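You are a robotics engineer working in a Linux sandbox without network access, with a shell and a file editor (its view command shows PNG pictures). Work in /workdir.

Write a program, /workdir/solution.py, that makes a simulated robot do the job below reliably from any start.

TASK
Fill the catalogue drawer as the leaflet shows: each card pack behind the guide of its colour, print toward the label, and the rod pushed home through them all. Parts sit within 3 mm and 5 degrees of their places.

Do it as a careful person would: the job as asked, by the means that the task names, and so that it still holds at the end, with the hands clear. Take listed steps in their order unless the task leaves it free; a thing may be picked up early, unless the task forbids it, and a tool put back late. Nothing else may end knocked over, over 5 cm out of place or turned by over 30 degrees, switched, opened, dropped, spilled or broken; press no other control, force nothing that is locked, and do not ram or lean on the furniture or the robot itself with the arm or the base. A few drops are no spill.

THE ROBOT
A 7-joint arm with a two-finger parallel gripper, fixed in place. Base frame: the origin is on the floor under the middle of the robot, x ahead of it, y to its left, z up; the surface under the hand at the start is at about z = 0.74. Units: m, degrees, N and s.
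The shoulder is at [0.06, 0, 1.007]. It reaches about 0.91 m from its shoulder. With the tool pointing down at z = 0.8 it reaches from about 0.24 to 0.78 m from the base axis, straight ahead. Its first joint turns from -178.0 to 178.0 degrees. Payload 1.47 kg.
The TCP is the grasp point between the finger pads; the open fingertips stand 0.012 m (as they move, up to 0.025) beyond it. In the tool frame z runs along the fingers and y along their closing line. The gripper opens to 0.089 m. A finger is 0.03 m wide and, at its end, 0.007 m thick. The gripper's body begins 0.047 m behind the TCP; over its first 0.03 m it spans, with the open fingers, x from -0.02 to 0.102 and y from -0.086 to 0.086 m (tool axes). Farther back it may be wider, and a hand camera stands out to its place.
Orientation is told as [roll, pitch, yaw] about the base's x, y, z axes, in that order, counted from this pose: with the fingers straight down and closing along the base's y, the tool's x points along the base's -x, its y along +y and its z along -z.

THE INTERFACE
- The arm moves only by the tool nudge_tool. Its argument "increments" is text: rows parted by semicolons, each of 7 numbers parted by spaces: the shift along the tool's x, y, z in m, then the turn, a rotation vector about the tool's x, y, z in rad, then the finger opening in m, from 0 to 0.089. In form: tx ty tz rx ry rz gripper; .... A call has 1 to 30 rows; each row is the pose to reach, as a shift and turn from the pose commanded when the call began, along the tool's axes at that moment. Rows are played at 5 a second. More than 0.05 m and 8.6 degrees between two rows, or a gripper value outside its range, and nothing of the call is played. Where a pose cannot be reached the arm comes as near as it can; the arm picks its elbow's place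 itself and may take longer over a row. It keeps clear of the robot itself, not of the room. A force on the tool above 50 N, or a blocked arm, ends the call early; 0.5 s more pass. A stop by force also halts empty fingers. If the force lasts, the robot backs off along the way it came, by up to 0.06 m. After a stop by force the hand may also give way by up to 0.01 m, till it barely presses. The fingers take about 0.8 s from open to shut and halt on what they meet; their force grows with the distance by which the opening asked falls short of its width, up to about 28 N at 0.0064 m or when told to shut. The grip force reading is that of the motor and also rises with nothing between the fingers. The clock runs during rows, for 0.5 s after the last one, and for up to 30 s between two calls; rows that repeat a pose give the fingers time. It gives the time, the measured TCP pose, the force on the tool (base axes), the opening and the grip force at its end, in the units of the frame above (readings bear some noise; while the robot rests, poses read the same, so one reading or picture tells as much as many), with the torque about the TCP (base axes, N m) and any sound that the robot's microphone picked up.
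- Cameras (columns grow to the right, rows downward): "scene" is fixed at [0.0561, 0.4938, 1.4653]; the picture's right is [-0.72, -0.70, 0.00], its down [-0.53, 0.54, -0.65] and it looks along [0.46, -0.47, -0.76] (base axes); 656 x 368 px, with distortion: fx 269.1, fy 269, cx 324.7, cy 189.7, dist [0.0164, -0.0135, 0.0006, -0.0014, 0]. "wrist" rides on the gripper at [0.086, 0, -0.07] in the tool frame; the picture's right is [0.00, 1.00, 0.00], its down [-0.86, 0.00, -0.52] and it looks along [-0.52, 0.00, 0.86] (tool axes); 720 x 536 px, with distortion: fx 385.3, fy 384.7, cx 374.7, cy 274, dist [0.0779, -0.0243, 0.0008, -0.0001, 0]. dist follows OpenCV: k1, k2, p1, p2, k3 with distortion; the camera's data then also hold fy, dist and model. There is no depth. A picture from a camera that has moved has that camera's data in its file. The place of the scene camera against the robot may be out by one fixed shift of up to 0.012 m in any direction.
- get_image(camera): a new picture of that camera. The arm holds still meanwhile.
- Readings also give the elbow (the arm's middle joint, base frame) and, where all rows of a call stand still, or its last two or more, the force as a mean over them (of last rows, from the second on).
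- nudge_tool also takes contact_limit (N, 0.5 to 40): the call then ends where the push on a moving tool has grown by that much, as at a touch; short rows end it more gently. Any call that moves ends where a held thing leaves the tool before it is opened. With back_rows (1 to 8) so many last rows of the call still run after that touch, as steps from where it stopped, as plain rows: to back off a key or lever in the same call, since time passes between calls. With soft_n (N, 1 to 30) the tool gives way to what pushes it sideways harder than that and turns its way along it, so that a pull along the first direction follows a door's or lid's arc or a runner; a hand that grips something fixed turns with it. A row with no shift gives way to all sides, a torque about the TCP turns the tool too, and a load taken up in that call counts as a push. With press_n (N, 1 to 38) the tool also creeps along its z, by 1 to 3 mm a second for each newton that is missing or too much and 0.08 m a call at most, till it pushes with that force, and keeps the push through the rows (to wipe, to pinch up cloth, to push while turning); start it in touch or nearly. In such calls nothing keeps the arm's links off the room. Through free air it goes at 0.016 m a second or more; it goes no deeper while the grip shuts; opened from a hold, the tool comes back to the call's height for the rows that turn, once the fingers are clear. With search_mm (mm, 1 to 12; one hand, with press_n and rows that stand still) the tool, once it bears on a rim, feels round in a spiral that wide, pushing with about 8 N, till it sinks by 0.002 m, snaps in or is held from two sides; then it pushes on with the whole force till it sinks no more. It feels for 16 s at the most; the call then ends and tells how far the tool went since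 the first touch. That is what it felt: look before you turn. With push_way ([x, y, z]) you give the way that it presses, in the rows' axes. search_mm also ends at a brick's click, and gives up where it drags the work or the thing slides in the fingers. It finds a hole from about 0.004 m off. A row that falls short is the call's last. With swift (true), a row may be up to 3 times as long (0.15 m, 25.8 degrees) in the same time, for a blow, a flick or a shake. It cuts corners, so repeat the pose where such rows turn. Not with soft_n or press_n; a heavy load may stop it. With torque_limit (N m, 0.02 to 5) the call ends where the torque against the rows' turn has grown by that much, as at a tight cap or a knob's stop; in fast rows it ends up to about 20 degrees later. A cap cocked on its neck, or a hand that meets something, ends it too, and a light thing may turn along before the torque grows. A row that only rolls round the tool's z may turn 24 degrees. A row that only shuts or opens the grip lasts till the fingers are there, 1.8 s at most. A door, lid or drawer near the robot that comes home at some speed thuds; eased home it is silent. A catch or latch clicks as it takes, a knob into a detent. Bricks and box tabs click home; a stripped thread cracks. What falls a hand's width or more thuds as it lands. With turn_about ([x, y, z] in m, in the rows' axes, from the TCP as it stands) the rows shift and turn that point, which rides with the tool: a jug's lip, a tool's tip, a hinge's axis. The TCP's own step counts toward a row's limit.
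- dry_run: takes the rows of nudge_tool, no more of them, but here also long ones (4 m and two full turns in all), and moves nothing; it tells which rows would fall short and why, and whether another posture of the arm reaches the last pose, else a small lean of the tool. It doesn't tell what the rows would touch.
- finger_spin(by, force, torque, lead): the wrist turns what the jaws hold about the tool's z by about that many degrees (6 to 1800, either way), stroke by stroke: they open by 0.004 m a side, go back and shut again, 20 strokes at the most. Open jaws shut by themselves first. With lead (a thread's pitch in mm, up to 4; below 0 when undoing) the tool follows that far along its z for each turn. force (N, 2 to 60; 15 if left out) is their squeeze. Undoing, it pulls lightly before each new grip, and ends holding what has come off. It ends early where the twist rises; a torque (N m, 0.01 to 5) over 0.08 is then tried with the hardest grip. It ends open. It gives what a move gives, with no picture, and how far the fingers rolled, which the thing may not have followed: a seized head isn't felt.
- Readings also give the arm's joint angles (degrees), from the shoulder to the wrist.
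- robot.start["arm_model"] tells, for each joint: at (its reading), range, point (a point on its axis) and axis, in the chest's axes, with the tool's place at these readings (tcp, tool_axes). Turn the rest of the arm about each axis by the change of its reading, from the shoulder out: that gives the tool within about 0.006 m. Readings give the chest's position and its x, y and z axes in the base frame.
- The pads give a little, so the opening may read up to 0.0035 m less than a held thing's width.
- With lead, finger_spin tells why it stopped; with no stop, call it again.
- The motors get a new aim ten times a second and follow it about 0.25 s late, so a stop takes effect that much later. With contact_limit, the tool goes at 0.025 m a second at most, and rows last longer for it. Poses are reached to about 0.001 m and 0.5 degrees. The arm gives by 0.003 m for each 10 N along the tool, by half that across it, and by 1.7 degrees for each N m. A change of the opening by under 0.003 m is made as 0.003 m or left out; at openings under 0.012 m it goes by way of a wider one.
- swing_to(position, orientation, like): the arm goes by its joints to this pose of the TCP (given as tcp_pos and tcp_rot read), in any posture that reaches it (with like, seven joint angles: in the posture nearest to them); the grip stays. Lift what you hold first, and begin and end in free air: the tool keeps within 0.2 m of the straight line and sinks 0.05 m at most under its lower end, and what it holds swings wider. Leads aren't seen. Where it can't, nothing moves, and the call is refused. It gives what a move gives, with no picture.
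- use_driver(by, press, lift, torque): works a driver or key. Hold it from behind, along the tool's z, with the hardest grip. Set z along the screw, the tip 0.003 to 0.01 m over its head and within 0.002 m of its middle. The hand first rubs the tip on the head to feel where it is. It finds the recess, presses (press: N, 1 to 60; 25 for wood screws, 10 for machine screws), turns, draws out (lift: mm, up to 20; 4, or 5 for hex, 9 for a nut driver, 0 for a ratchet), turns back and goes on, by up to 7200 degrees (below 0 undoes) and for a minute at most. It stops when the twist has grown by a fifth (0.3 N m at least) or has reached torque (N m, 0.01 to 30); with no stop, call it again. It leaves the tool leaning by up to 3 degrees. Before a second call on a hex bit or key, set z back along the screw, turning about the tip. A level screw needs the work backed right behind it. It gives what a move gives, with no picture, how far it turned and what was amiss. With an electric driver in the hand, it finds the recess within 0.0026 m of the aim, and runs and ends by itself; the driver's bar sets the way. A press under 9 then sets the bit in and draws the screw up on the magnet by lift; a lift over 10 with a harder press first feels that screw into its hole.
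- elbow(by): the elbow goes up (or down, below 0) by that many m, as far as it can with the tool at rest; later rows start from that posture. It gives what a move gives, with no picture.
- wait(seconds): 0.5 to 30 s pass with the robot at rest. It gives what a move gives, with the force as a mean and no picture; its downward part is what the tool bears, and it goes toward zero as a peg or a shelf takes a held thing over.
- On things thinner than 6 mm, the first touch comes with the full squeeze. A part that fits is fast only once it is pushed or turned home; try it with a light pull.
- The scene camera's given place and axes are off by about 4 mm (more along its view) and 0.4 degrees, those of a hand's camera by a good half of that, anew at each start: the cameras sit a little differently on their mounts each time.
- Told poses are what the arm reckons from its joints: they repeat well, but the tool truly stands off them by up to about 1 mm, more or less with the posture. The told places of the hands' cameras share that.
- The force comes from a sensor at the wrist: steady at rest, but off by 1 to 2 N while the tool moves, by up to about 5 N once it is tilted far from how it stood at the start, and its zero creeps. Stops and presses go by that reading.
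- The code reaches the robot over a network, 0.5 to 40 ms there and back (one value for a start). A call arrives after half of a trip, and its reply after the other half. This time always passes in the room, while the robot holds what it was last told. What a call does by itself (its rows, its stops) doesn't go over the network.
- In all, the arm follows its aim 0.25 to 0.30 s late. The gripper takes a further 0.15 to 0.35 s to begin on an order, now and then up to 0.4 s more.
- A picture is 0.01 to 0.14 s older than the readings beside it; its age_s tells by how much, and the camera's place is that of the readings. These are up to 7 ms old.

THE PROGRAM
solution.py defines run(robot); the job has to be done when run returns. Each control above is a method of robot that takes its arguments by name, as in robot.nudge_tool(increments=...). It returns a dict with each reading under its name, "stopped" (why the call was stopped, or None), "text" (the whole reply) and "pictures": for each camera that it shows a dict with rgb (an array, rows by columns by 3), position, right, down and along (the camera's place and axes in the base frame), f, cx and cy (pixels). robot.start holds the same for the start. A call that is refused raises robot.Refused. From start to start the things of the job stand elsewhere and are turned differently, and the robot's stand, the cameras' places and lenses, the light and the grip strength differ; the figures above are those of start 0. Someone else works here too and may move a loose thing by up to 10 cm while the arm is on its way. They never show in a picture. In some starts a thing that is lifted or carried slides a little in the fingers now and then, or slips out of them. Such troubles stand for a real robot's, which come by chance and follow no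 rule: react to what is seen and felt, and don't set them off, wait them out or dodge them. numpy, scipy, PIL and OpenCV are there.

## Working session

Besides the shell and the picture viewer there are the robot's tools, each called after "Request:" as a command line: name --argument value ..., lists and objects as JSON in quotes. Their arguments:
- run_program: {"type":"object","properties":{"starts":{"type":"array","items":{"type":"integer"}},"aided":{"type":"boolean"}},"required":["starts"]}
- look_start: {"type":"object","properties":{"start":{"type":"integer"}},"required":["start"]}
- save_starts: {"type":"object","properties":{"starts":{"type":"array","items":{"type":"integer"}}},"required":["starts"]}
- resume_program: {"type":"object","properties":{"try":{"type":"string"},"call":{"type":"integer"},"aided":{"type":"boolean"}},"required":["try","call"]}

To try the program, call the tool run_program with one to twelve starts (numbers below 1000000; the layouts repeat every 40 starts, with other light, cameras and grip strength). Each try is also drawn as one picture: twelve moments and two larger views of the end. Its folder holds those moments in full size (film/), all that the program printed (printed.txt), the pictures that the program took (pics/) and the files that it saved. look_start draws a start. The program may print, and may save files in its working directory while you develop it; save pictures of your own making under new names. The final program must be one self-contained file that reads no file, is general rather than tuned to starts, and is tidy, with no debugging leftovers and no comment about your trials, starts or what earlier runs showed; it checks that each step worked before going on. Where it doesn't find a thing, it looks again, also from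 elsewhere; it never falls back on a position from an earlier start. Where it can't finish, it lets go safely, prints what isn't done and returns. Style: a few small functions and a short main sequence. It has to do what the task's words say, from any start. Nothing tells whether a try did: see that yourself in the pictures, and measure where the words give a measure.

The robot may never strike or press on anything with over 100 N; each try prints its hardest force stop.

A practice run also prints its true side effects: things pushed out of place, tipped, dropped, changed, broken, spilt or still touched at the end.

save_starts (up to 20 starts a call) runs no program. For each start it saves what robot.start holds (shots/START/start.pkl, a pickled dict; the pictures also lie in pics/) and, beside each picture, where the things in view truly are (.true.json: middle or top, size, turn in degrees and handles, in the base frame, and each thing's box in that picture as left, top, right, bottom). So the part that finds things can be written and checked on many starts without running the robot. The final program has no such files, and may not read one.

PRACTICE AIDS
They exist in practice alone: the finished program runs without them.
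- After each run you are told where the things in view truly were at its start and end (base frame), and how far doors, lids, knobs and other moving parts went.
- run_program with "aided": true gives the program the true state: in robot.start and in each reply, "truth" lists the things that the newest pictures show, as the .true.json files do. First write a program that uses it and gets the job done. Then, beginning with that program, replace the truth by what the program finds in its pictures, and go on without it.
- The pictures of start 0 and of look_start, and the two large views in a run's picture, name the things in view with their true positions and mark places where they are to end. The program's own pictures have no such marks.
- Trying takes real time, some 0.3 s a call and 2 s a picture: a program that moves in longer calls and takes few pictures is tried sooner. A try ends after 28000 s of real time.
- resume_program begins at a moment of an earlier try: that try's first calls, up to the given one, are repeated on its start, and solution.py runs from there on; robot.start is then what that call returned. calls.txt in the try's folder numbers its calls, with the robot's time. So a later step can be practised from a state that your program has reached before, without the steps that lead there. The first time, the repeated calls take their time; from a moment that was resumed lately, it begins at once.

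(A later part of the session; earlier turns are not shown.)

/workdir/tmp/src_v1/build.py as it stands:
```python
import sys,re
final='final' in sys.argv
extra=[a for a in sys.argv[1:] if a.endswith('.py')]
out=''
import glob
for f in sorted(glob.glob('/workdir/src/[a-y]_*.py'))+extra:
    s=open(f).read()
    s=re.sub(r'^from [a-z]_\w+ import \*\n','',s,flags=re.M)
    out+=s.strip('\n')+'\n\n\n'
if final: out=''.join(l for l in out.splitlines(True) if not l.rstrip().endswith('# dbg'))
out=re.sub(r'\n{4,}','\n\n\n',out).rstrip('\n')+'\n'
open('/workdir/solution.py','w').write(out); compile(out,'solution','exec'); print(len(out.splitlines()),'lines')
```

```bash
cd /workdir && cat src/f_rod.py src/g_room.py src/m_main.py; cat build.py; cat tmp/sum.sh
```

```text
from e_parts import *


# ---------------------------------------------------------------- the rod

ROLLS = (0, 15, -15, 30, -30)


def rod_place(depth):
    """The rod's pose in the drawer's frame, with its tip that deep in the hole."""
    return pose(398 - depth, 0, 24)


def rod_grip(roll, lean):
    return pose(roll=roll) @ fingertips(-70, 0, -10, 0, lean)


def rod_push(depth, roll, lean):
    """The tool's pose in the drawer's frame, with the shut fingers at the knob."""
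    return rod_place(depth) @ pose(roll=roll) @ fingertips(35.5, 0, -7, 0, np.interp(depth, (130, 240), (lean, -15)))


def plan_rod(arm, desk, yielding=()):
    """The hand's lean on the rod, and its roll about it to take it and to put it in; None if there is no way.

    The drawer is taken as filled, the stands as empty, and the yielding ones as shifted out of the way."""
    drawer = desk.drawer.pose
    stands = [Thing('stand', stand.boxes + np.array([32, -32, 32, -32, 0, 0]) * (stand in yielding), stand.pose)
              for stand in desk.stands]
    way = apply(drawer, cloud(range(130, 441, 10), (-12, 0, 12), 16))
    if any(thing.meets(way, 9) for thing in (desk.rest, desk.leaflet, *stands)):
        return None
    things = [Thing('drawer', desk.drawer.solid + CONTENTS, drawer), desk.rest, desk.leaflet, *stands]

    def works(*tools):
        return all(clear(tool, 20, things) for tool in tools) and arm.reaches(raised(tools[0], 130), *tools)

    for lean, roll in itertools.product((0, 20), ROLLS):
        if works(*(drawer @ rod_place(depth) @ rod_grip(roll, lean) for depth in (-25, 70, 150 - lean)),
                 drawer @ rod_push(135 - lean, roll, lean), drawer @ rod_push(272, roll, lean)):
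            for first_roll in ROLLS:
                if works(desk.rod.pose @ rod_grip(first_roll, lean)):
                    return lean, first_roll, roll
    return None


def take_rod(arm, desk):
    """Looks at the drawer's front and takes the rod from its rest. Returns the hand's lean and rolls."""
    rod = desk.rod
    for _ in range(4):
        heading = heading_of(desk.drawer.pose @ rod_grip(0, 0))
        stands_still(arm, desk, desk.drawer, *arm.look(apply(desk.drawer.pose, (90, 0, 60)), heading, 260, slant=20))
        snap('front', arm, desk)  # dbg
        view, = arm.look(apply(rod.pose, (-100, 0, 0)), heading_of(rod.pose @ rod_grip(0, 0)), distance=260)
        if not stands_still(arm, desk, desk.rest, view):
            continue
        quality = fit(rod, [view], desk.things, (5, 1, 0, 0, 0, 0.5))
        plan = plan_rod(arm, desk)
        log('rod plan', plan, round(quality, 2), rod.place[:3, 3], 't', arm.state['time_s'])  # dbg
        snap('rod', arm, desk)  # dbg
        if plan is None:
            raise Failed('the rod has no free way in')
        grip = rod_grip(plan[1], plan[0])
        arm.opening = 20.0
        arm.travel(raised(rod.pose @ grip, 130), 130)
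        arm.move(raised(rod.pose @ grip, 55), step=10)
        if arm.move(rod.pose @ grip, step=5, contact_limit=5):
            if arm.take(rod, grip, 4.8):
                arm.picture()  # dbg
                snap('rod gripped', arm, desk)  # dbg
                arm.move(pose(z=30) @ arm.aim, step=8)
                return plan
            arm.grip(20)
    raise Failed('the rod could not be taken')


def insert_rod(arm, desk, lean, turn):
    """Puts the held rod so far in that it carries itself, and lets it go. Returns that depth; 0 if the rod catches."""
    rod = desk.rod

    def at(depth, z=0.0):
        return desk.drawer.pose @ pose(z=z) @ rod_place(depth) @ pose(roll=turn) @ inv(rod.place)

    arm.travel(at(-25, 110), 130)
    arm.picture()  # dbg
    snap('rod over', arm, desk)  # dbg
    if arm.move(at(-25, 30), step=12) and arm.move(at(-25), at(-8), step=4, contact_limit=4):
        if arm.move(at(20), step=2, contact_limit=4):
            arm.move(at(150 - lean), step=4, contact_limit=6)
    tip = apply(inv(desk.drawer.pose) @ rod.pose, (-272, 0, 0))
    log('   rod in', tip, arm.state['force'], arm.state['ft_torque'])  # dbg
    if 126 - tip[0] < 100:
        arm.move(at(-25), at(-25, 30), step=6)
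        return 0
    arm.grip(16)
    rod.hand_over(desk.drawer)
    arm.move(raised(arm.aim, 70), step=10)
    return 126 - tip[0]


def put_back(arm, desk, lean, roll):
    """Lays the held rod on its rest again."""
    desk.rod.carrier, desk.rod.place = desk.rest, pose(z=32)
    tool = desk.rod.pose @ rod_grip(roll, lean)
    arm.travel(pose(z=30) @ tool, 130)
    arm.move(tool, step=3, contact_limit=4)
    arm.grip(20)


def push_rod(arm, desk, depth, lean, roll):
    """Pushes on the knob until the rod is home."""
    def at(depth):
        return desk.drawer.pose @ rod_push(depth, roll, lean)

    arm.opening = 0
    arm.move(raised(at(depth - 15), 70), step=20)
    arm.move(at(depth - 15), step=8)
    arm.move(at(150), at(240), at(266), step=4, contact_limit=8)
    arm.move(at(275), step=1, contact_limit=4)
    depth = 433.5 - apply(inv(desk.drawer.pose) @ arm.pose, (0, 0, 25))[0]
    log('   pushed', round(depth, 1), arm.state['force'])  # dbg
    arm.aim = arm.pose
    arm.move(at(depth - 20), step=8)
    arm.move(raised(arm.aim, 130), step=20)
    if depth < 270:
        raise Failed('the rod is not home')


def thread_rod(arm, desk):
    for _ in range(4):
        lean, first_roll, roll = take_rod(arm, desk)
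        depth = insert_rod(arm, desk, lean, roll - first_roll)
        if depth:
            return push_rod(arm, desk, depth, lean, roll)
        put_back(arm, desk, lean, first_roll)
    raise Failed('the rod does not go in')
from f_rod import *


# ---------------------------------------------------------------- making room

def handles(desk, thing):
    """Where the fingers can hold the empty drawer or a filled stand: each what they hold, their opening and pose."""
    if thing is desk.drawer:
        return [(thing, 30, fingertips(22, y, 34, heading, lean))
                for lean in (0, 15, -15) for y in (68.5, -68.5) for heading in (0, 180)]
    return [(part, thickness_of(part) + 14, part.place @ fingertips(0, 0, 40, heading, lean))
            for lean in (0, 15) for part in thing.load(desk.things) for heading in (90, -90)]


def drag(arm, desk, thing, goal):
    """Brings the drawer or a stand to a place nearby, and looks where it has come to stand."""
    if not stands_still(arm, desk, thing, *arm.look(apply(thing.pose, (0, 0, 60)))):
        return

    def effort(handle):
        tool = thing.pose @ handle[2]
        return np.hypot(*tool[:2, 3]) + abs(heading_of(tool) - azimuth(tool)) + 3000 * tool[2, 2]

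    for held, opening, grip in sorted(handles(desk, thing), key=effort):
        if clear(thing.pose @ grip, opening, desk.things, held) and \
                arm.reaches(*(raised(place @ grip, z) for z in (0, 130) for place in (thing.pose, goal))):
            break
    else:
        raise Failed(f'the {thing.name} cannot be shifted')
    log('drag', thing.name, held.name, (inv(thing.pose) @ goal)[:2, 3], round(yaw_of(inv(thing.pose) @ goal)), angles_of(grip))  # dbg
    lift = pose(z=12 * (held is thing))
    arm.opening = opening
    arm.travel(raised(thing.pose @ grip, 120))
    if arm.move(thing.pose @ grip, step=5, contact_limit=5):
        arm.grip(0)
        with contextlib.suppress(Dropped):
            if arm.held and arm.move(lift @ arm.aim, lift @ goal @ grip, goal @ grip, step=4):
                thing.move_to(goal)
        log('   dragged', arm.state['force'], arm.state['ft_torque'])  # dbg
        arm.grip(opening)
    arm.move(raised(arm.aim, 120), step=15)
    find_again(arm, desk, thing)


def nearest_place(desk, thing, home, suits):
    """The free place for a thing, nearest to its home, that suits with a little to spare; None if there is none."""
    start, rim = thing.pose, outline(thing.boxes, 12)[0]
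    others = [other for other in (desk.drawer, desk.rest, desk.rod, desk.leaflet, *desk.stands) if other is not thing]
    moves = sorted((move for move in itertools.product(range(-40, 41, 10), range(-40, 41, 10), range(-26, 27, 2))
                    if np.hypot(*move[:2]) < 43), key=lambda move: np.hypot(*move[:2]) + 2 * abs(move[2]))

    def fits(place):
        thing.move_to(place)
        good = not any(other.meets(apply(place, rim), 6) for other in others) and suits()
        thing.move_to(start)
        return good

    return next((home @ pose(x, y, yaw=turn) for x, y, turn in moves
                 if all(fits(home @ pose(x, y + error, yaw=turn)) for error in (3, -3))), None)


def arrange(arm, desk, thing, *wishes):
    """Shifts a thing a little, if need be, so that the first of the wishes holds that can be met."""
    home = thing.pose
    for _ in range(5):
        for suits in wishes:
            if suits():
                return
            goal = nearest_place(desk, thing, home, suits)
            if goal is not None:
                drag(arm, desk, thing, goal)
                break
        else:
            break
    raise Failed(f'there is no good place for the {thing.name}')


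def make_room(arm, desk):
    """Sees to it that all parts and their places are within reach, and that the rod has a free way."""
    def within_reach(places, lean):
        grips = [fingertips(0, -lean * side, 50, 90 * side, lean) for side in (1, -1)]
        return any(arm.reaches(*(raised(place @ grip, CARRY) for place in places)) for grip in grips)

    def drawer_suits(yielding):
        return lambda: plan_rod(arm, desk, yielding) and all(
            within_reach([desk.drawer.pose @ place_of(name)], 10) for name in ('follower', 'red guide'))

    def stand_suits(stand, yielding):
        return lambda: plan_rod(arm, desk, yielding) and all(
            any(within_reach([part.pose, desk.drawer.pose @ place_of(part.name)], lean) for lean in (10, 0, 20, 30))
            for part in stand.load(desk.things))

    arrange(arm, desk, desk.drawer, drawer_suits(()), drawer_suits(desk.stands))
    for number, stand in enumerate(desk.stands):
        arrange(arm, desk, stand, stand_suits(stand, desk.stands[number + 1:]))
from g_room import *


def run(robot):
    arm = Arm(robot)
    desk = find_everything(arm)
    snap('survey', arm, desk)  # dbg
    try:
        make_room(arm, desk)
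        for name in ['follower'] + [f'{colour} {kind}' for colour in TABS for kind in ('guide', 'pack')]:
            fill_in(arm, desk, desk.part(name))
        thread_rod(arm, desk)
        print('Done.')
    except Failed as failure:
        print('Not done:', failure)
        snap('failed', arm, desk)  # dbg
        arm.picture(); robot.get_image(camera='scene')  # dbg
#!/bin/bash
# short summary of the logs of a batch
for d in /workdir/runs/$1_start*; do echo "== ${d##*start}: $(tail -n 1 $d/printed.txt | cut -c1-80)"; grep -h "CAUGHT\|DROPPED\|PRESSED\|AGAIN\|^drag\|rod in\|pushed\|swing\|None\|LOCATED\|REGRASP" $d/log.txt | cut -c1-${2:-110} | head -${3:-14}; donecat: build.py: No such file or directory
```

```bash
cd /workdir && cat src/build.py; tmp/sum.sh 020 130 30; ls tmp; cat tmp/dbg.py tmp/res.py tmp/show.py tmp/lay.py
```

```text
import sys,re
final='final' in sys.argv
extra=[a for a in sys.argv[1:] if a.endswith('.py')]
out=''
import glob
for f in sorted(glob.glob('/workdir/src/[a-y]_*.py'))+extra:
    s=open(f).read()
    s=re.sub(r'^from [a-z]_\w+ import \*\n','',s,flags=re.M)
    out+=s.strip('\n')+'\n\n\n'
if final: out=''.join(l for l in out.splitlines(True) if not l.rstrip().endswith('# dbg'))
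out=re.sub(r'\n{4,}','\n\n\n',out).rstrip('\n')+'\n'
open('/workdir/solution.py','w').write(out); compile(out,'solution','exec'); print(len(out.splitlines()),'lines')
== 122: Not done: the white pack is not in its stand
  swing True [-67.4, -20.3, 36.9, 111.6, 11.9, 85.1, -14.1] [-22.1 -14.    0.  110.6   0.   83.4  -2.8]
  swing True [4.1, -11.1, 21.7, 107.4, 4.1, 55.1, 0.1] [ 28.3  -8.8   0.  105.9  -1.9  55.    4. ]
  swing True [-8.0, 20.8, -37.8, 99.9, 26.0, 37.8, -23.8] [-41.2  18.2   0.   99.2   5.7  34.9 -10.7]
  swing True [5.7, 2.7, 49.1, 120.0, -17.0, 32.1, 26.9] [ 54.2   3.2   0.  118.5 -13.   31.7  24. ]
  swing True [30.9, -47.3, -20.4, 158.4, -26.5, 41.1, 21.2] [  9.7 -42.7   0.  158.4  -1.3  36.3   2.5]
drag drawer drawer [0.  0.2] -20 [180.   0. 180.]
AGAIN drawer 0.78 [-0.4 -0.2] -0.2
CAUGHT white guide
CAUGHT white guide
DROPPED stopped in row 7:  [508.8 298.6 951. ] 235.5 chest axes: [[
  swing True [8.1, 7.6, 36.1, 105.3, -4.9, 68.5, -104.9] [  42.1    7.8    0.   103.2    0.    68.9 -108.3]
== 126: Not done: the follower is not in its stand
  swing True [0.0, -11.5, -25.1, 107.4, -5.5, 55.0, 1.1] [-28.3  -8.8   0.  105.9   1.9  55.   -4. ]
  swing True [-23.4, -31.5, 41.0, 139.8, -8.4, 57.7, 79.4] [ 23.2 -21.    0.  136.8 -31.1  64.7  97.8]
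  swing True [63.6, -59.8, -61.2, 138.7, -29.4, 63.6, -46.9] [-13.8 -21.6   0.  137.4  31.2  64.1 -96.7]
  swing True [25.3, -16.7, 41.6, 135.8, 6.7, 29.7, 11.5] [ 67.9 -10.7   0.  133.7 -14.5  30.7  26.7]
  swing True [51.1, -13.1, -22.6, 135.5, -5.5, 29.0, -0.3] [ 28.1 -10.6   0.  134.2   4.   28.5  -7.2]
AGAIN drawer 0.73 [-0.1 -3.6] 0.0
drag drawer drawer [-0.1  3.8] 20 [180.   0. 180.]
  swing True [52.8, -40.9, -43.3, 145.4, -28.7, 69.5, -57.1] [  2.6 -27.3   0.  145.7   0.   61.6 -82.6]
AGAIN drawer 0.72 [-1.4 -0.3] 0.4
  swing True [-16.6, 25.0, 56.0, 99.1, -22.2, 67.9, 68.0] [30.4 16.9  0.  98.2  0.  64.9 52.8]
AGAIN pack stand 0.91 [ 0.5 -0.1] 0.1
== 131: Not done: there is no good place for the guide stand
  swing True [-94.2, -2.4, 80.8, 96.3, 2.2, 84.1, -3.0] [-11.9   1.2   0.   94.6   0.   84.2  -1.3]
  swing True [-35.6, -13.7, 31.2, 108.3, 10.1, 55.6, -6.7] [ -0.  -10.1   0.  107.2   0.   54.9  -0. ]
  swing True [24.5, -7.8, 28.9, 103.7, 2.1, 55.4, 3.7] [ 55.6  -5.5   0.  102.4  -3.2  55.2   6.8]
  swing True [14.8, 8.3, -48.5, 109.1, 37.5, 66.5, -98.2] [-30.7   7.    0.  107.9  31.1  63.4 -93.6]
  swing True [-33.8, 37.2, -24.3, 73.1, 24.2, 45.6, -18.7] [-50.4  37.1   0.   70.5   4.2  44.6  -8.5]
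  swing True [0.1, 5.6, 29.6, 116.2, -17.1, 32.8, 26.1] [ 28.9   6.2   0.  114.9 -12.   32.1  22.2]
  swing True [-10.5, -38.3, -20.8, 153.9, -19.6, 35.6, 10.2] [-31.6 -34.1   0.  153.3   4.1  32.9  -7.5]
drag drawer drawer [-0.  -0.5] 12 [180.   0.  -0.]
AGAIN drawer 0.77 [0.2 1. ] -0.0
drag guide stand yellow guide [9.7 9.9] -16 [-180.    0.  -90.]
AGAIN guide stand 0.75 [-0.3 -4. ] 2.1
drag guide stand yellow guide [0.7 3.8] -2 [-180.    0.  -90.]
AGAIN guide stand 0.76 [-0.6 -4.1] 1.7
drag guide stand yellow guide [1.2 4. ] -2 [-180.    0.  -90.]
AGAIN guide stand 0.76 [-0.9 -3.9] 1.8
drag guide stand yellow guide [1.3 3.6] -2 [-180.    0.  -90.]
AGAIN guide stand 0.77 [-0.9 -3.8] 1.6
drag guide stand yellow guide [1.1 3.7] -2 [-180.    0.  -90.]
AGAIN guide stand 0.77 [-1.1 -3.4] 1.6
== 134: Done.
  swing True [-11.1, -13.0, 34.8, 107.4, 9.0, 55.3, -3.2] [ 28.2  -8.8   0.  105.9  -1.8  55.    3.9]
  swing True [-38.7, 25.1, 20.3, 85.6, 20.6, 64.8, -83.4] [-22.7  25.6   0.   82.8  29.6  67.8 -87.7]
  swing True [-26.0, 28.3, -24.8, 86.8, 24.0, 41.3, -23.2] [-45.7  27.7   0.   85.2   6.5  39.6 -12.8]
  swing True [-1.9, -17.8, 39.7, 136.6, 6.4, 30.5, 12.9] [ 38.7 -12.    0.  134.9 -15.4  31.1  28.3]
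  swing True [10.9, -28.4, -27.5, 146.3, -22.2, 32.9, 14.1] [-17.2 -23.9   0.  146.    2.1  29.9  -3.9]
drag drawer drawer [-9.7  9.5] -6 [180.   0.  -0.]
AGAIN drawer 0.73 [41.4 41.8] 2.5
drag drawer drawer [-52.6 -30.4] -8 [180.   0.  -0.]
AGAIN drawer 0.72 [-0.1  0.9] 0.2
CAUGHT orange pack
  swing True [9.1, 0.4, 26.7, 119.3, 0.1, 60.6, 29.1] [ 35.8   1.7   0.  117.9  -0.   60.4  29.3]
  swing True [-5.1, 43.4, -20.4, 59.5, 5.0, 74.6, 64.0] [-16.5  45.    0.   54.5  -9.5  77.   70.3]
   rod in [13.6 -0.4 25.1] [-1.6, 0.0, -0.7] [-0.05, -0.18, 0.08]
   pushed 273.3 [1.0, -2.2, 0.4]
== 136: Not done: there is no good place for the guide stand
  swing True [-3.1, -11.4, -22.4, 107.5, -4.6, 55.0, 0.5] [-28.3  -8.8   0.  105.9   1.9  55.   -3.9]
  swing True [-54.6, 26.9, 43.9, 90.3, 9.3, 61.1, -76.4] [-19.9  22.9   0.   86.8  29.9  66.7 -88.3]
  swing True [-22.3, 24.6, -25.3, 92.4, 21.4, 38.7, -19.1] [-43.3  24.    0.   90.7   4.5  37.4  -8.7]
  swing True [-7.4, -18.0, 46.8, 135.2, 10.0, 30.5, 10.0] [ 40.7 -10.6   0.  133.5 -15.4  31.1  28.3]
  swing True [19.3, -43.8, -28.4, 154.7, -32.2, 40.5, 22.3] [-10.7 -37.4   0.  155.3   1.4  34.1  -2.7]
drag drawer drawer [-0.1 -0.2] -14 [180.   0.  -0.]
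AGAIN drawer 0.79 [ 0.8 -0.1] 0.0
drag guide stand yellow guide [ 0.6 -0.3] -6 [-180.    0.  -90.]
AGAIN guide stand 0.73 [-0.  -1.8] 1.8
drag guide stand yellow guide [0.3 1.6] -2 [-180.    0.  -90.]
AGAIN guide stand 0.72 [-0.4 -2.4] 1.2
drag guide stand yellow guide [0.4 2.5] -1 [-180.    0.  -90.]
AGAIN guide stand 0.74 [-0.3 -2.5] 1.1
drag guide stand yellow guide [0.3 2.6] -1 [-180.    0.  -90.]
AGAIN guide stand 0.74 [-0.4 -2.4] 1.2
drag guide stand yellow guide [0.4 2.5] -1 [-180.    0.  -90.]
AGAIN guide stand 0.75 [-0.5 -2.5] 1.1
== 138: Not done: there is no good place for the guide stand
  swing True [11.3, -12.8, -35.1, 107.1, -8.5, 55.5, 3.0] [-28.3  -8.8   0.  105.9   1.9  55.   -3.9]
  swing True [-17.6, 11.5, 25.4, 103.3, -36.0, 65.0, 93.7] [  5.4  11.9   0.  102.  -30.9  62.8  90.1]
  swing True [-21.5, 29.2, -31.3, 87.0, 28.2, 42.1, -24.4] [-46.   27.2   0.   85.9   5.7  39.2 -11.3]
  swing True [-4.5, -24.1, 49.1, 138.0, 19.1, 32.0, 3.4] [ 46.3 -14.2   0.  136.9 -15.2  31.1  28.1]
  swing True [31.8, 6.0, -21.3, 115.7, 11.7, 31.7, -16.9] [ 10.9   7.    0.  114.2   7.5  31.3 -13.8]
  swing True [3.1, -49.3, -21.1, 159.4, -24.2, 41.4, 14.8] [-18.5 -44.3   0.  159.2   2.4  37.2  -4.7]
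drag drawer drawer [-0.3 10.1] 24 [180.   0.  -0.]
AGAIN drawer 0.8 [-1.1 -0.8] -0.1
drag guide stand yellow guide [30.4 29.5] -22 [-180.    0.  -90.]
AGAIN guide stand 0.76 [ 0.1 -5.2] 2.1
drag guide stand yellow guide [-0.1  5.2] -2 [-180.    0.  -90.]
AGAIN guide stand 0.75 [-0.  -5.1] 2.0
drag guide stand yellow guide [0.3 4.9] -2 [-180.    0.  -90.]
AGAIN guide stand 0.75 [ 0.  -4.6] 2.0
drag guide stand yellow guide [0.2 4.6] -2 [-180.    0.  -90.]
AGAIN guide stand 0.75 [-0.2 -4.5] 2.0
drag guide stand yellow guide [0.  4.3] -2 [-180.    0.  -90.]
AGAIN guide stand 0.76 [-0.3 -4. ] 1.9
== 146: Not done: the rod has no free way in
  swing True [-1.2, -11.6, 26.5, 107.2, 5.3, 55.4, -0.8] [ 28.3  -8.8   0.  105.9  -1.9  55.    4. ]
  swing True [-38.2, 25.0, 20.2, 85.8, 20.7, 64.7, -83.2] [-22.4  25.6   0.   82.8  29.6  67.8 -87.7]
  swing True [-26.7, 27.4, -25.9, 88.0, 24.5, 41.3, -24.2] [-47.4  26.7   0.   86.7   7.2  39.2 -14.2]
  swing True [-12.7, -17.2, 53.2, 133.0, 11.6, 30.8, 7.9] [ 42.   -8.6   0.  131.6 -14.6  30.7  26.8]
  swing True [19.1, -36.9, -32.8, 149.9, -31.8, 37.2, 21.2] [-14.8 -29.5   0.  150.3   1.8  31.3  -3.4]
drag drawer drawer [-20.    9.8] 4 [180.   0.  -0.]
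AGAIN drawer 0.76 [0.4 0.1] 0.0
drag guide stand white guide [-9.7 40.2] 0 [-180.  -15.  -90.]
AGAIN guide stand 0.7 [-0.4 -2.6] 1.1
  swing True [11.3, 4.4, 21.4, 115.0, -2.0, 60.9, 33.1] [ 32.1   5.9   0.  112.9   0.   61.3  31.6]
AGAIN guide stand 0.63 [0.6 1.7] -0.2
  swing True [16.3, 3.9, 24.6, 115.6, -1.7, 60.7, 41.3] [ 40.4   5.4   0.  113.4   0.   61.2  40. ]
  swing True [0.6, 31.5, -21.5, 78.8, 11.8, 71.8, -27.0] [-15.   31.8   0.   76.1  -0.   72.2 -20.3]
  swing True [19.1, -12.1, -20.7, 136.7, -40.2, 53.0, 97.2] [ -2.7  -9.6   0.  135.4 -35.3  50.6  93.9]
rod plan None 0.66 [-0.1  0.1 32. ] t 635.5
== 149: Done.
  swing True [-94.6, -2.5, 81.6, 96.2, 2.3, 84.3, -3.4] [-11.3   1.1   0.   94.6  -0.   84.3  -1.3]
  swing True [-56.0, -11.5, 24.6, 107.2, 9.1, 55.6, -9.0] [-28.3  -8.8   0.  105.9   1.9  55.   -4. ]
  swing True [-0.8, -11.7, 26.0, 107.4, 5.2, 55.1, -0.6] [ 28.2  -8.8   0.  105.9  -1.9  55.    3.9]
  swing True [54.4, -41.2, -60.5, 135.3, -10.9, 56.6, -63.0] [-16.5 -16.    0.  132.5  31.4  63.  -96.4]
  swing True [0.3, -14.8, 21.1, 136.9, 16.6, 30.0, -19.3] [ 21.7 -12.4   0.  135.8   6.9  28.9 -12.4]
  swing True [28.9, -12.8, 30.3, 134.3, -1.6, 29.9, 17.0] [ 59.8  -9.6   0.  132.6 -14.3  30.7  26.2]
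  swing True [55.3, -2.6, -22.9, 120.4, -4.3, 34.1, 6.2] [ 32.2  -1.    0.  118.8  -2.7  34.3   5.1]
drag pack stand follower [  9.9 -29.7] 0 [-180.    0.  -90.]
AGAIN pack stand 0.85 [-0.  6.] 1.9
  swing True [-17.1, 8.3, -21.0, 110.2, 3.5, 62.2, 142.3] [-36.8   9.2   0.  108.5  -0.   62.2 144.8]
  swing True [28.0, -0.3, 23.8, 120.1, 0.3, 60.2, -129.2] [  51.8    1.3    0.   118.4    0.    60.4 -129. ]
  swing True [22.3, 46.9, 27.7, 55.0, -19.8, 82.2, -125.8] [  36.4   47.2    0.    50.8   -0.    82.  -134.1]
  swing True [18.3, -9.0, -21.4, 128.9, -3.8, 59.6, -2.0] [ -4.   -6.8   0.  127.2  -0.   59.7  -5.2]
  swing True [-18.3, 17.9, -28.2, 99.1, 8.8, 65.4, 132.9] [-42.9  17.6   0.   97.2  -0.   65.2 138.7]
  swing True [0.9, 38.1, 38.1, 73.9, -23.0, 75.8, -131.8] [  26.2   34.5    0.    71.8   -0.    73.7 -144.1]
  swing True [-27.1, 29.3, -27.5, 83.6, 13.8, 70.9, 124.9] [-48.   27.9   0.   82.1   0.   70.  133.4]
  swing True [-13.4, -8.7, 22.2, 128.5, 3.6, 59.4, 5.5] [  9.5  -6.5   0.  127.1  -0.   59.3   8.3]
  swing True [36.8, 4.0, 23.8, 115.2, -1.8, 61.2, -119.5] [  60.     5.     0.   113.8    0.    61.1 -120.9]
  swing True [-8.7, 14.2, -34.4, 104.9, 8.8, 63.9, 134.9] [-39.9  13.1   0.  103.4  -0.   63.5 141.4]
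  swing True [11.7, 46.9, 34.9, 57.9, -24.6, 82.1, -129.4] [  30.2   44.8    0.    54.8   -0.    80.4 -140.1]
  swing True [-14.0, -43.8, 31.6, 156.0, -7.1, 65.7, 97.3] [ 20.8 -35.    0.  153.6 -28.5  71.8 117. ]
  swing True [16.1, -38.1, -28.5, 159.1, -20.5, 57.1, 89.0] [-12.6 -32.1   0.  158.6   0.   53.5  72.2]
   rod in [-24.3  -0.2  23.8] [-0.1, 0.0, 0.3] [0.02, -0.02, 0.0]
   pushed 273.4 [0.7, 3.1, 0.1]
== 158: Not done: the blue pack is not in its stand
  swing True [25.7, -12.5, -22.8, 108.3, -7.0, 55.5, 4.9] [ -0.  -10.1   0.  107.2   0.   54.9  -0. ]
  swing True [-24.8, -7.9, -28.6, 103.7, -1.9, 55.3, -3.6] [-55.7  -5.5   0.  102.3   3.2  55.3  -6.9]
  swing True [-22.3, 26.0, 44.4, 89.3, -47.9, 74.0, 97.6] [ 12.5  21.5   0.   88.8 -30.   65.8  88.1]
  swing True [4.5, -2.8, 38.0, 124.8, -9.5, 30.7, 21.5] [ 42.7  -0.8   0.  123.2 -12.9  31.   23.7]
DROPPED stopped in row 4:  [767.7 292.7 864.1] 342.0 chest axes: [[
== 159: Done.
  swing True [5.1, -12.1, -29.7, 107.3, -6.6, 55.4, 1.9] [-28.2  -8.8   0.  105.8   1.8  55.   -3.9]
  swing True [-24.1, 1.7, 33.6, 114.6, -32.6, 62.1, 93.6] [  8.8   2.9   0.  113.  -31.4  61.6  92.5]
  swing True [14.6, 2.0, -33.1, 114.4, 32.8, 62.4, -94.6] [-17.8   3.3   0.  112.5  31.4  62.2 -93.2]
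  swing True [-16.9, 14.7, -25.9, 105.5, 18.6, 34.8, -21.9] [-40.8  14.7   0.  104.    7.8  33.9 -14.7]
  swing True [0.6, -7.7, 48.5, 127.9, -2.9, 30.2, 17.9] [ 49.8  -3.5   0.  126.1 -14.   31.   25.7]
  swing True [27.8, -48.4, -25.9, 157.8, -31.8, 42.3, 23.3] [  0.8 -41.9   0.  158.   -0.1  36.    0.3]
drag drawer drawer [-10.1  29.6] 22 [180.   0.  -0.]
AGAIN drawer 0.76 [-7.7 30.8] 20.9
drag drawer drawer [-2.4 -0.7] 1 [180.   0.  -0.]
AGAIN drawer 0.74 [-0.1  0.7] 0.0
  swing True [16.7, 9.0, 25.5, 109.7, -4.2, 62.3, 40.5] [ 40.8   9.7   0.  107.9   0.   62.4  37.3]
  swing True [-26.3, 45.2, -25.3, 57.5, 17.8, 80.8, -44.0] [-39.8  45.5   0.   53.7  -0.   80.8 -36.2]
  swing True [2.9, -5.5, 35.1, 125.2, 3.2, 59.4, 32.5] [ 38.5  -3.    0.  123.3  -0.   59.7  34.8]
CAUGHT orange pack
CAUGHT orange pack
  swing True [-18.6, 39.7, -29.7, 68.0, 18.8, 76.9, -42.9] [-37.1  38.8   0.   64.9  -0.   76.3 -33.4]
  swing True [0.1, -3.1, 29.0, 122.8, 1.6, 60.0, 24.7] [ 29.4  -1.2   0.  121.2   0.   60.   25.8]
  swing True [-33.8, 53.9, -21.7, 41.2, 17.3, 87.2, -44.3] [-42.2  57.8   0.   32.2  -0.   90.  -38.5]
  swing True [-26.9, 24.1, 21.4, 89.7, -9.4, 68.4, -25.4] [ -9.5  24.3   0.   87.5  -0.2  68.4 -31.2]
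  swing True [24.0, 10.3, 26.4, 107.9, -4.7, 63.2, 48.7] [ 48.8  10.4   0.  107.    0.   62.6  45.1]
  swing True [10.5, 14.4, -23.1, 102.9, 5.8, 63.8, -36.0] [-10.5  15.    0.  100.9  -0.1  64.2 -32.2]
CAUGHT green pack
  swing True [17.8, -12.1, -24.1, 141.5, -6.2, 49.5, 93.6] [ -6.7  -9.4   0.  139.8  -0.   49.6  88.7]
   rod in [-23.8  -0.1  23.7] [-0.6, -0.9, 0.2] [0.15, 0.04, 0.06]
   pushed 273.2 [-0.3, -3.5, 0.5]
RL.pkl
W.pkl
a.png
b.png
ba.py
ba0.pkl
col.py
colours.pkl
data.py
dbg.py
kin.py
l1.txt
l2.txt
lay.py
lib0.py
m1.py
m_scene_0.png
m_scene_10.png
m_wrist_0.png
m_wrist_10.png
meas.py
mont.py
mp.py
o1.png
o2.png
reach.py
res.py
show.py
src_v1
sum.sh
t1.py
t10.py
t11.py
t12.py
t13.py
t14.py
t15.py
t16.py
t2.py
t3.py
t4.py
t5.py
t6.py
t7.py
t8.py
t9.py
tab.py
x1.py
x2.py
x3.py
x4.py
x5.py
z1.py
z2.py
z3.py
z4.py
z5.py
z6.py
import sys; sys.path.insert(0,'/workdir/src'); sys.path.insert(0,'/workdir/tmp')
from a_core import *
from data import *
import data
np.set_printoptions(precision=2,suppress=True,linewidth=170)
def draw(v,things,only=None,s=2,mask=True):
    im=cv2.resize(v.lens['rgb'][:,:,::-1],None,fx=s,fy=s,interpolation=cv2.INTER_CUBIC).copy()
    for t in (only or things):
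        p,d=outline(t.boxes); P=apply(t.pose,p); ok=v.sees(P,things)
        for x,y in v.project(P[ok]): cv2.circle(im,(int(((x+.5)*s-.5)*16),int(((y+.5)*s-.5)*16)),12,(0,255,0),-1,cv2.LINE_AA,4)
    if mask:
        c,_=cv2.findContours(v.free,cv2.RETR_LIST,cv2.CHAIN_APPROX_SIMPLE); cv2.drawContours(im,[(k*s).astype(np.int32) for k in c],-1,(255,0,255),1)
    return im
def tpose(t,z=TABLE): return pose(t['centre'][0]*1e3,t['centre'][1]*1e3,z,yaw=t['yaw'])
import pickle
def load_desk(run,i,Desk):
    S=pickle.load(open(f'/workdir/runs/{run}/snaps.pkl','rb')); tag,count,mount,tool,aim,width,L=S[i]
    desk=Desk(); desk.things.append(desk.leaflet)
    for t,(n,b,p,c,f) in zip(desk.things,L): t.name,t.boxes,t.faint,t.carrier,t.place=n,b,f,None,p
    for t,(n,b,p,c,f) in zip(desk.things,L):
        if c is not None: t.carrier=desk.things[c] if isinstance(c,int) else Thing('hand',[],tool); t.move_to(p)
    return desk,tag,count,mount,tool,width
def resume(robot, run_, i, start=0):
    import pickle
    if 'arm_model' not in robot.start:
        robot.start['arm_model'] = pickle.load(open(f'/workdir/shots/{start}/start.pkl', 'rb'))['arm_model']
    arm = Arm(robot)
    tag, count, mount, tool, aim, width, L = pickle.load(open(f'/workdir/runs/{run_}/snaps.pkl', 'rb'))[i]
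    desk = Desk(); desk.things.append(desk.leaflet)
    for t, (n, b, p, c, f) in zip(desk.things, L): t.name, t.boxes, t.faint, t.carrier, t.place = n, b, f, None, p
    for t, (n, b, p, c, f) in zip(desk.things, L):
        if c is not None: t.carrier = desk.things[c] if isinstance(c, int) else Thing('hand', [], tool); t.move_to(p)
    arm.mount[:] = mount; arm.count = 0
    print('resumed', tag, np.abs(tool - arm.pose)[:3, 3])
    if width < 60: arm.opening = 0
    return arm, desk
# usage: show.py run snapindex[,..] out [only-names]  -> overlays of the believed poses on the picture of each snap
from dbg import *
from d_job import Desk
run=sys.argv[1]; P=pics(run); ims=[]
S=pickle.load(open(f'/workdir/runs/{run}/snaps.pkl','rb'))
if len(sys.argv)<3:
    print([(i,s[0],s[1]) for i,s in enumerate(S)]); sys.exit()
s=float(sys.argv[4]) if len(sys.argv)>4 else 1.3
for i in map(int,sys.argv[2].split(',')):
    desk,tag,count,mount,tool,width=load_desk(run,i,Desk)
    v=View(P[count],mount,width)
    im=draw(v,desk.things,s=s); cv2.putText(im,f'{i} {tag}',(5,20),0,0.6,(0,0,255),2); ims.append(im)
n=2 if len(ims)>1 else 1
while len(ims)%n: ims.append(ims[0]*0)
cv2.imwrite(sys.argv[3],np.vstack([np.hstack(ims[i:i+n]) for i in range(0,len(ims),n)]))
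import sys; sys.path.insert(0,'/workdir/tmp')
from dbg import *
import a_core,b_find,c_arm,d_job,e_parts,f_rod,g_room
from g_room import *
RL=pickle.load(open('/workdir/tmp/RL.pkl','rb'))
class R: pass
def mk(s,k=None):
    r=R(); r.start=pickle.load(open(f'/workdir/shots/{s}/start.pkl','rb')); arm=Arm(r); desk=Desk(); desk.things.append(desk.leaflet)
    T=truth(s); N=dict(zip(NAMES,T)); desk.drawer.move_to(tpose(N['drawer']))
    groups=[['guide '+c for c in TABS],['pack '+c for c in ('yellow','orange','white','green')],['follower']+['pack '+c for c in ('blue','red','purple')]]
    for st,g in zip(desk.stands,groups):
        st.move_to(pose(*np.mean([N[n]['centre'][:2] for n in g],0)*1e3,TABLE,yaw=N[g[0]]['yaw']))
        for p,n in zip(st.load(desk.things),g):
            p.name=' '.join(n.split()[::-1]); p.move_to(tpose(N[n],TABLE+6))
            if 'guide' in n: m=TABS[n.split()[1]]; p.boxes=GUIDE+[(-1,1,m-22.5,m+22.5,75,94)]
            if n=='follower': p.boxes=FOLLOWER
    if s in RL and k is None: rest,L=RL[s]
    else:
        rng=np.random.default_rng(s+100*(k or 0))
        for _ in range(200):
            a,b=rng.choice([x for x in RL if x!=37],2); off=lambda q: pose(*(desk.drawer.pose-tpose(truth(q)[0]))[:3,3])
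            rest,L=off(a)@RL[a][0],off(b)@RL[b][1]; desk.rest.move_to(rest); desk.leaflet.move_to(L)
            pts=np.vstack([apply(rest,cloud(range(-272,21,10),(-20,20),(10,))),apply(L,cloud(range(-210,211,10),(0,30,60),(10,)))])
            if not any(t.meets(pts,15) for t in [desk.drawer]+desk.stands): break
    desk.rest.move_to(rest); desk.leaflet.move_to(L)
    return arm,desk
if __name__=='__main__':
    import time
    out=[]
    def fake(arm,desk,thing,goal):
        ok=[(held.name) for held,opening,grip in handles(desk,thing) if clear(thing.pose @ grip, opening, desk.things, held) and arm.reaches(*(raised(place @ grip, z) for z in (0, 130) for place in (thing.pose, goal)))]
        e=inv(thing.pose)@goal; out.append((thing.name[:6],*np.round(e[:2,3]).astype(int).tolist(),round(yaw_of(e)),len(ok))); thing.move_to(goal)
    g_room.drag=fake
    for s in map(int,sys.argv[1:]) if sys.argv[1:] else range(40):
        arm,desk=mk(s); t=time.time(); out.clear()
        try: make_room(arm,desk); pr=plan_rod(arm,desk)
        except Failed as f: pr=str(f)
        t=time.time()-t; bad=[]; lifts=[0]; leans=set()
        for n in ['follower']+[f'{c} {k}' for c in TABS for k in ('guide','pack')]:
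            p=desk.part(n); g=plan_grip(arm,desk,p)
            if g is None: bad.append(n)
            else:
                leans.add(round(np.degrees(np.arccos(-g[0][2,2]))))
                if 'pack' in n: lifts.append(g[1])
            p.carrier,p.place=desk.drawer,place_of(n)
        print(s,*out,pr,round(t,1),bad or '','lean',max(leans),'lift',max(lifts),flush=True)
```

```bash
cd /workdir && for d in runs/018_* runs/020_*; do echo "== $d"; awk '/ grip /{n=$1" "$2} /   hand/{ if (n ~ /pack/) print n, $0} /DROPPED/{print n, $0} /gripped/{ if (n ~ /pack/) g=$0}' $d/log.txt | cut -c1-100; done 2>/dev/null | head -150
```

```text
== runs/018_start106
== runs/018_start109
white pack    hand 1 0.91 [ 0.3 -0.3  1. ] [ 0.   0.9 -0.1]
white pack    hand 1 0.94 [0.3 0.1 0.3] [-0.1  0.1  0.1]
== runs/018_start118
white pack    hand 1 0.99 [ 0.3 -0.3  0.5] [ 0.1  0.3 -0.1]
purple pack DROPPED stopped in row 4: the held thing left the tool; the commanded pose is now the me
purple pack    hand 5 0.6 [ 0.7 -2.3 -0.7] [-0.2  0.2 -0.3]
purple pack    hand 5 0.56 [ 1.  -0.6  0.3] [ 0.2  0.3 -0.3]
== runs/018_start119
white pack    hand 1 0.98 [ 0.5  0.4 -0. ] [0.1 0.3 0.1]
purple pack    hand 1 0.9 [ 0.3  0.1 -0.2] [-0.1  0.2  0. ]
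orange pack    hand 1 1.0 [ 0.  -0.2 -0.3] [0.1 0.  0.2]
orange pack    hand 1 0.98 [ 0.3 -0.5 -0.3] [-0.1  0.1  0.2]
blue pack    hand 1 0.91 [ 0.   0.2 -0. ] [-0.1  0.  -0. ]
yellow pack    hand 1 0.95 [ 0.1 -0.5 -0. ] [-0.1 -0.3 -0. ]
green pack    hand 1 0.9 [-0.1  0.1  0.4] [-0.1 -0.   0. ]
red pack    hand 1 0.89 [ 0.4 -0.   0.3] [-0.  0.  0.]
red pack DROPPED stopped in row 10: the held thing left the tool; the commanded pose is now the meas
== runs/018_start82
== runs/018_start84
white pack    hand 1 0.96 [-0.   0.8 -0.4] [ 0.  0. -0.]
purple pack    hand 1 0.92 [ 0.2  0.3 -0.2] [ 0.2  0.  -0.1]
orange pack    hand 1 1.0 [ 0.1 -0.5 -0.8] [-0.2  0.  -0.1]
blue pack    hand 1 0.92 [-0.3 -0.   0.2] [ 0.  -0.2 -0. ]
yellow pack    hand 1 0.95 [ 0.1 -0.  -0. ] [ 0.1 -0.4 -0. ]
green pack    hand 1 1.0 [-0.  -0.  -0.2] [-0.2  0.  -0. ]
red pack    hand 1 0.87 [-0.   0.2 -0.3] [ 0.3 -0.  -0. ]
== runs/018_start86
white pack    hand 1 0.9 [-0.5  0.5  0.7] [ 0.2 -0.4  0. ]
purple pack    hand 1 0.9 [-0.4 -0.  -0.1] [ 0.1 -0.3  0. ]
purple pack    hand 1 0.91 [ 0.7  0.1 -3.1] [ 0.2  0.1 -0. ]
orange pack    hand 1 1.0 [-0.5 -0.3 -0.4] [-0.4 -0.2  0.1]
blue pack DROPPED stopped in row 8: the held thing left the tool; the commanded pose is now the meas
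== runs/018_start91
== runs/018_start96
white pack    hand 1 0.96 [ 0.3 -0.1  1. ] [-0.  -0.3 -0. ]
white pack    hand 1 0.98 [-0.3  0.1 -0. ] [ 0.1 -0.   0.3]
white pack    hand 1 0.98 [ 0.7 -0.1  0.8] [-0.2  0.2 -0.3]
white pack    hand 1 0.96 [ 0.2  0.6 -0.1] [0.1 0.  0.3]
white pack    hand 1 0.96 [0.1 0.  0.4] [0.1 0.1 0.3]
white pack    hand 1 0.98 [-0.2  0.1  0.4] [0.1 0.1 0.4]
white pack    hand 1 0.98 [-0.5  0.3  0.4] [ 0.1 -0.1  0. ]
== runs/018_start98
white pack    hand 1 0.88 [ 0.3 -0.9 -0. ] [-0.1  0.2  0. ]
purple pack    hand 5 0.81 [ 0.  -0.4  0.2] [-0.  -0.1  0. ]
orange pack    hand 1 0.95 [ 0.3  0.5 -0.3] [-0.3  0.   0.1]
blue pack    hand 1 0.94 [ 0.  -0.3 -0.6] [ 0.3 -0.2 -0.1]
yellow pack    hand 1 0.96 [-0.1  0.1  0. ] [ 0.  -0.4  0.1]
== runs/020_start122
white pack DROPPED stopped in row 7:  [508.8 298.6 951. ] 235.5 chest axes: [[
== runs/020_start126
== runs/020_start131
== runs/020_start134
white pack    hand 0.96 [ 0.   0.7 -0. ] [ 0.2  0.  -0.2]
purple pack    hand 0.89 [0.6 0.7 0. ] [ 0.3  0.  -0.2]
orange pack    hand 0.78 [ 0.1 -1.7 -0.3] [-0.4  0.  -0. ]
orange pack    hand 0.78 [0.2 1.9 0.2] [-0.1  0.  -0. ]
blue pack    hand 0.82 [-0.1  0.2  0.5] [0.2 0.  0.2]
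yellow pack    hand 0.83 [ 0.2  0.2 -0.2] [0.2 0.  0.1]
green pack    hand 0.78 [ 0.2  0.8 -0.4] [ 0.  0. -0.]
red pack    hand 0.62 [ 0.3 -0.9 -2. ] [-1.9 -0.  -0.2]
== runs/020_start136
== runs/020_start138
== runs/020_start146
white pack    hand 0.98 [-0.2  0.1  0.8] [-0.1  0.  -0.2]
purple pack    hand 0.89 [-0.1  0.4  0.6] [-0.1  0.  -0.2]
orange pack    hand 0.69 [-0.2  0.   0.5] [-0.5  0.   0. ]
blue pack    hand 0.83 [-0.1  0.5  1. ] [ 0.1  0.  -0. ]
yellow pack    hand 0.96 [-0.4 -0.2  0.7] [0.2 0.  0.1]
green pack    hand 0.69 [-0.4  6.1  0.5] [-0.5  0.   0. ]
red pack    hand 0.9 [-0.   0.6  0.5] [0.1 0.  0.1]
== runs/020_start149
white pack    hand 0.9 [ 0.7 -0.5  0.8] [-0.3  0.   0.2]
purple pack    hand 0.88 [0.7 0.1 0.7] [-0.4  0.   0.1]
orange pack    hand 0.88 [ 0.3 -0.6  0.9] [-0.6  0.   0.2]
blue pack    hand 0.82 [0.3 1.  0.4] [-1.7  0.   0. ]
yellow pack    hand 0.94 [0.6 0.1 0.7] [-0.3  0.   0.1]
green pack    hand 0.9 [ 0.6 -0.   0.7] [-0.4  0.   0.1]
red pack    hand 0.78 [0.3 1.  0.6] [-0.4  0.   0.1]
== runs/020_start158
white pack    hand 0.98 [0.2 0.4 0.2] [0.1 0.  0.1]
purple pack    hand 0.93 [ 0.3 -0.4 -0.3] [ 0.3  0.  -0.1]
orange pack    hand 0.85 [ 0.1 -1.  -0.6] [ 1.4 -0.   0.1]
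blue pack DROPPED stopped in row 4:  [767.7 292.7 864.1] 342.0 chest axes: [[
== runs/020_start159
white pack    hand 0.77 [0.4 0.2 0.6] [0.1 0.  0.1]
purple pack    hand 0.96 [0.3 0.4 0.3] [-0.2  0.  -0.2]
orange pack    hand 0.8 [ 0.5 -1.1 -1. ] [ 2.3  0.  -0. ]
orange pack    hand 0.74 [-0.1  0.3  0.2] [-0.6  0.   0. ]
orange pack    hand 0.81 [-0.2  0.9  0.8] [-0.7  0.  -0. ]
blue pack    hand 0.89 [0.  0.1 0.4] [-0.1  0.   0.1]
yellow pack    hand 0.87 [ 0.2 -0.1  0.4] [ 0.2  0.  -0. ]
green pack    hand 0.77 [ 0.7 -3.7 -3. ] [-3.5  0.  -0. ]
green pack    hand 0.81 [-0.5 -3.3 -2.5] [-2.7  0.   0. ]
red pack    hand 0.91 [0.2 0.1 1.1] [-0.2  0.   0.1]
```

```bash
cd /workdir/tmp && cat data.py mp.py; python show.py 020_start122; python show.py 020_start158; python show.py 020_start126; ls ../runs/020_start122/pics | tail -12; ls ../runs/020_start122
```

```text
import glob,json,cv2,numpy as np
def pic(f):
    j=json.load(open(f[:-3]+'json')); j['rgb']=cv2.imread(f)[:,:,::-1].copy(); return j
def pics(run): return [pic(f) for f in sorted(glob.glob(f'/workdir/runs/{run}/pics/*_wrist.png'))]
def truth(s): return json.load(open(f'/workdir/shots/{s}/pics/000_scene.true.json'))['things']
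NAMES=['drawer']+[k+' '+c for c in ['red','green','yellow','blue','orange','purple','white'] for k in ('guide','pack')]+['follower']
S12=[3,4,7,8,11,13,16,18,26,29,37,38]
def proj(j,X):
    R=np.array([j['right'],j['down'],j['along']]); K=np.array([[j['f'],0,j['cx']],[0,j['fy'],j['cy']],[0,0,1]])
    return cv2.projectPoints((np.array(X,float).reshape(-1,3)-j['position'])@R.T,np.zeros(3),np.zeros(3),K,np.array(j['dist'],float))[0][:,0]
import sys,cv2,numpy as np,glob
# usage: mp.py out ncols scale files...
out=sys.argv[1]; n=int(sys.argv[2]); sc=float(sys.argv[3]); ims=[]
for f in sys.argv[4:]:
    im=cv2.imread(f); im=cv2.resize(im,None,fx=sc,fy=sc,interpolation=cv2.INTER_CUBIC if sc>1 else cv2.INTER_AREA)
    cv2.putText(im,f.split('/')[-1][:-4],(5,20),0,0.6,(0,0,255),2); ims.append(im)
h=max(i.shape[0] for i in ims); w=max(i.shape[1] for i in ims)
ims=[cv2.copyMakeBorder(i,0,h-i.shape[0],0,w-i.shape[1],0) for i in ims]
while len(ims)%n: ims.append(ims[0]*0)
cv2.imwrite(out,np.vstack([np.hstack(ims[i:i+n]) for i in range(0,len(ims),n)]))
[(0, 'survey', 15), (1, 'again', 17), (2, 'follower', 18), (3, 'follower', 19), (4, 'follower', 20), (5, 'white guide', 21), (6, 'white guide', 22), (7, 'caught', 23), (8, 'white guide', 24), (9, 'caught', 25), (10, 'white guide', 26), (11, 'white guide', 27), (12, 'white pack', 28), (13, 'dropped', 28), (14, 'looked', 31), (15, 'white pack', 32), (16, 'failed', 32)]
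[(0, 'survey', 15), (1, 'follower', 16), (2, 'follower', 17), (3, 'follower', 18), (4, 'white guide', 19), (5, 'white guide', 20), (6, 'white guide', 21), (7, 'white pack', 22), (8, 'white pack', 23), (9, 'white pack', 24), (10, 'purple guide', 25), (11, 'purple guide', 26), (12, 'purple guide', 27), (13, 'purple pack', 28), (14, 'purple pack', 29), (15, 'purple pack', 30), (16, 'orange guide', 31), (17, 'orange guide', 32), (18, 'orange guide', 33), (19, 'orange pack', 34), (20, 'orange pack', 35), (21, 'orange pack', 36), (22, 'blue guide', 37), (23, 'blue guide', 38), (24, 'blue guide', 39), (25, 'blue pack', 40), (26, 'dropped', 40), (27, 'looked', 41), (28, 'blue pack', 42), (29, 'failed', 42)]
[(0, 'survey', 15), (1, 'again', 17), (2, 'again', 19), (3, 'again', 21), (4, 'follower', 21), (5, 'failed', 21)]
172_wrist.json
172_wrist.png
175_wrist.json
175_wrist.png
179_wrist.json
179_wrist.png
183_wrist.json
183_wrist.png
184_wrist.json
184_wrist.png
185_scene.json
185_scene.png
calls.txt
film
film.png
log.txt
pics
printed.txt
snaps.pkl
solution.py
```

```bash
cd /workdir/tmp && python mp.py a.png 3 0.8 $(ls ../runs/020_start122/pics/*wrist.png | tail -5 | head -3) $(ls ../runs/020_start158/pics/*wrist.png | tail -3 | head -2) ../runs/020_start158/pics/*scene.png; python show.py 020_start126 4 b.png 1.5; tail -8 ../runs/020_start126/log.txt;  grep -A14 "white guide grip" ../runs/020_start122/log.txt | cut -c1-150
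```

```text
  swing True [52.8, -40.9, -43.3, 145.4, -28.7, 69.5, -57.1] [  2.6 -27.3   0.  145.7   0.   61.6 -82.6]
   dragged [-0.8, -0.3, -4.7] [-0.19, 0.12, -0.03]
AGAIN drawer 0.72 [-1.4 -0.3] 0.4
follower grip [ 0.  0. 50.] [180.   0.  90.] lift 4 t 117.1
  swing True [-16.6, 25.0, 56.0, 99.1, -22.2, 67.9, 68.0] [30.4 16.9  0.  98.2  0.  64.9 52.8]
   pack stand 0.66 [ 3.2 -2.6] -0.1
AGAIN pack stand 0.91 [ 0.5 -0.1] 0.1
   part 0.02
white guide grip [ 0.  0. 47.] [180.   0.  90.] lift 0 t 136.4
   guide stand 0.64 [-0.5 -0.2] -0.1
   part 0.96
   gripped 2.0 24.3 [-0.6, 1.4, 0.5]
   drawer 0.9 [ 0.1 -0.1] -0.0
   hand 1.0 [ 0.4  0.  -0. ] [ 0.   0.  -0.1]
  stop row 9: the force on the [-0.3  0.1 -4.4] [-0.8, 0.2, 0.4]
   corner False [ 0.1 -1.3 54.2] [-5.  -0.1  0. ] [-0.8, 0.2, 0.4]
   down [ 0.1 -1.3 54.2] [-5.  -0.1  0. ] [-0.8, 0.2, 0.4]
CAUGHT white guide
  stop row 16: the force on th [ -0.2   0.1 -21.2] [-0.8, 0.3, 0.6]
   squared [-0.1  0.1  7.2] [-0.8, 0.3, 0.6]
   drawer 0.88 [0.  0.2] -0.0
   hand 1.0 [-0.3 -0.  -0. ] [-0.  0.  0.]
  stop row 19: the force on th [ 8.4 -6.4 -0.5] [-0.3, 0.2, -0.7]
```

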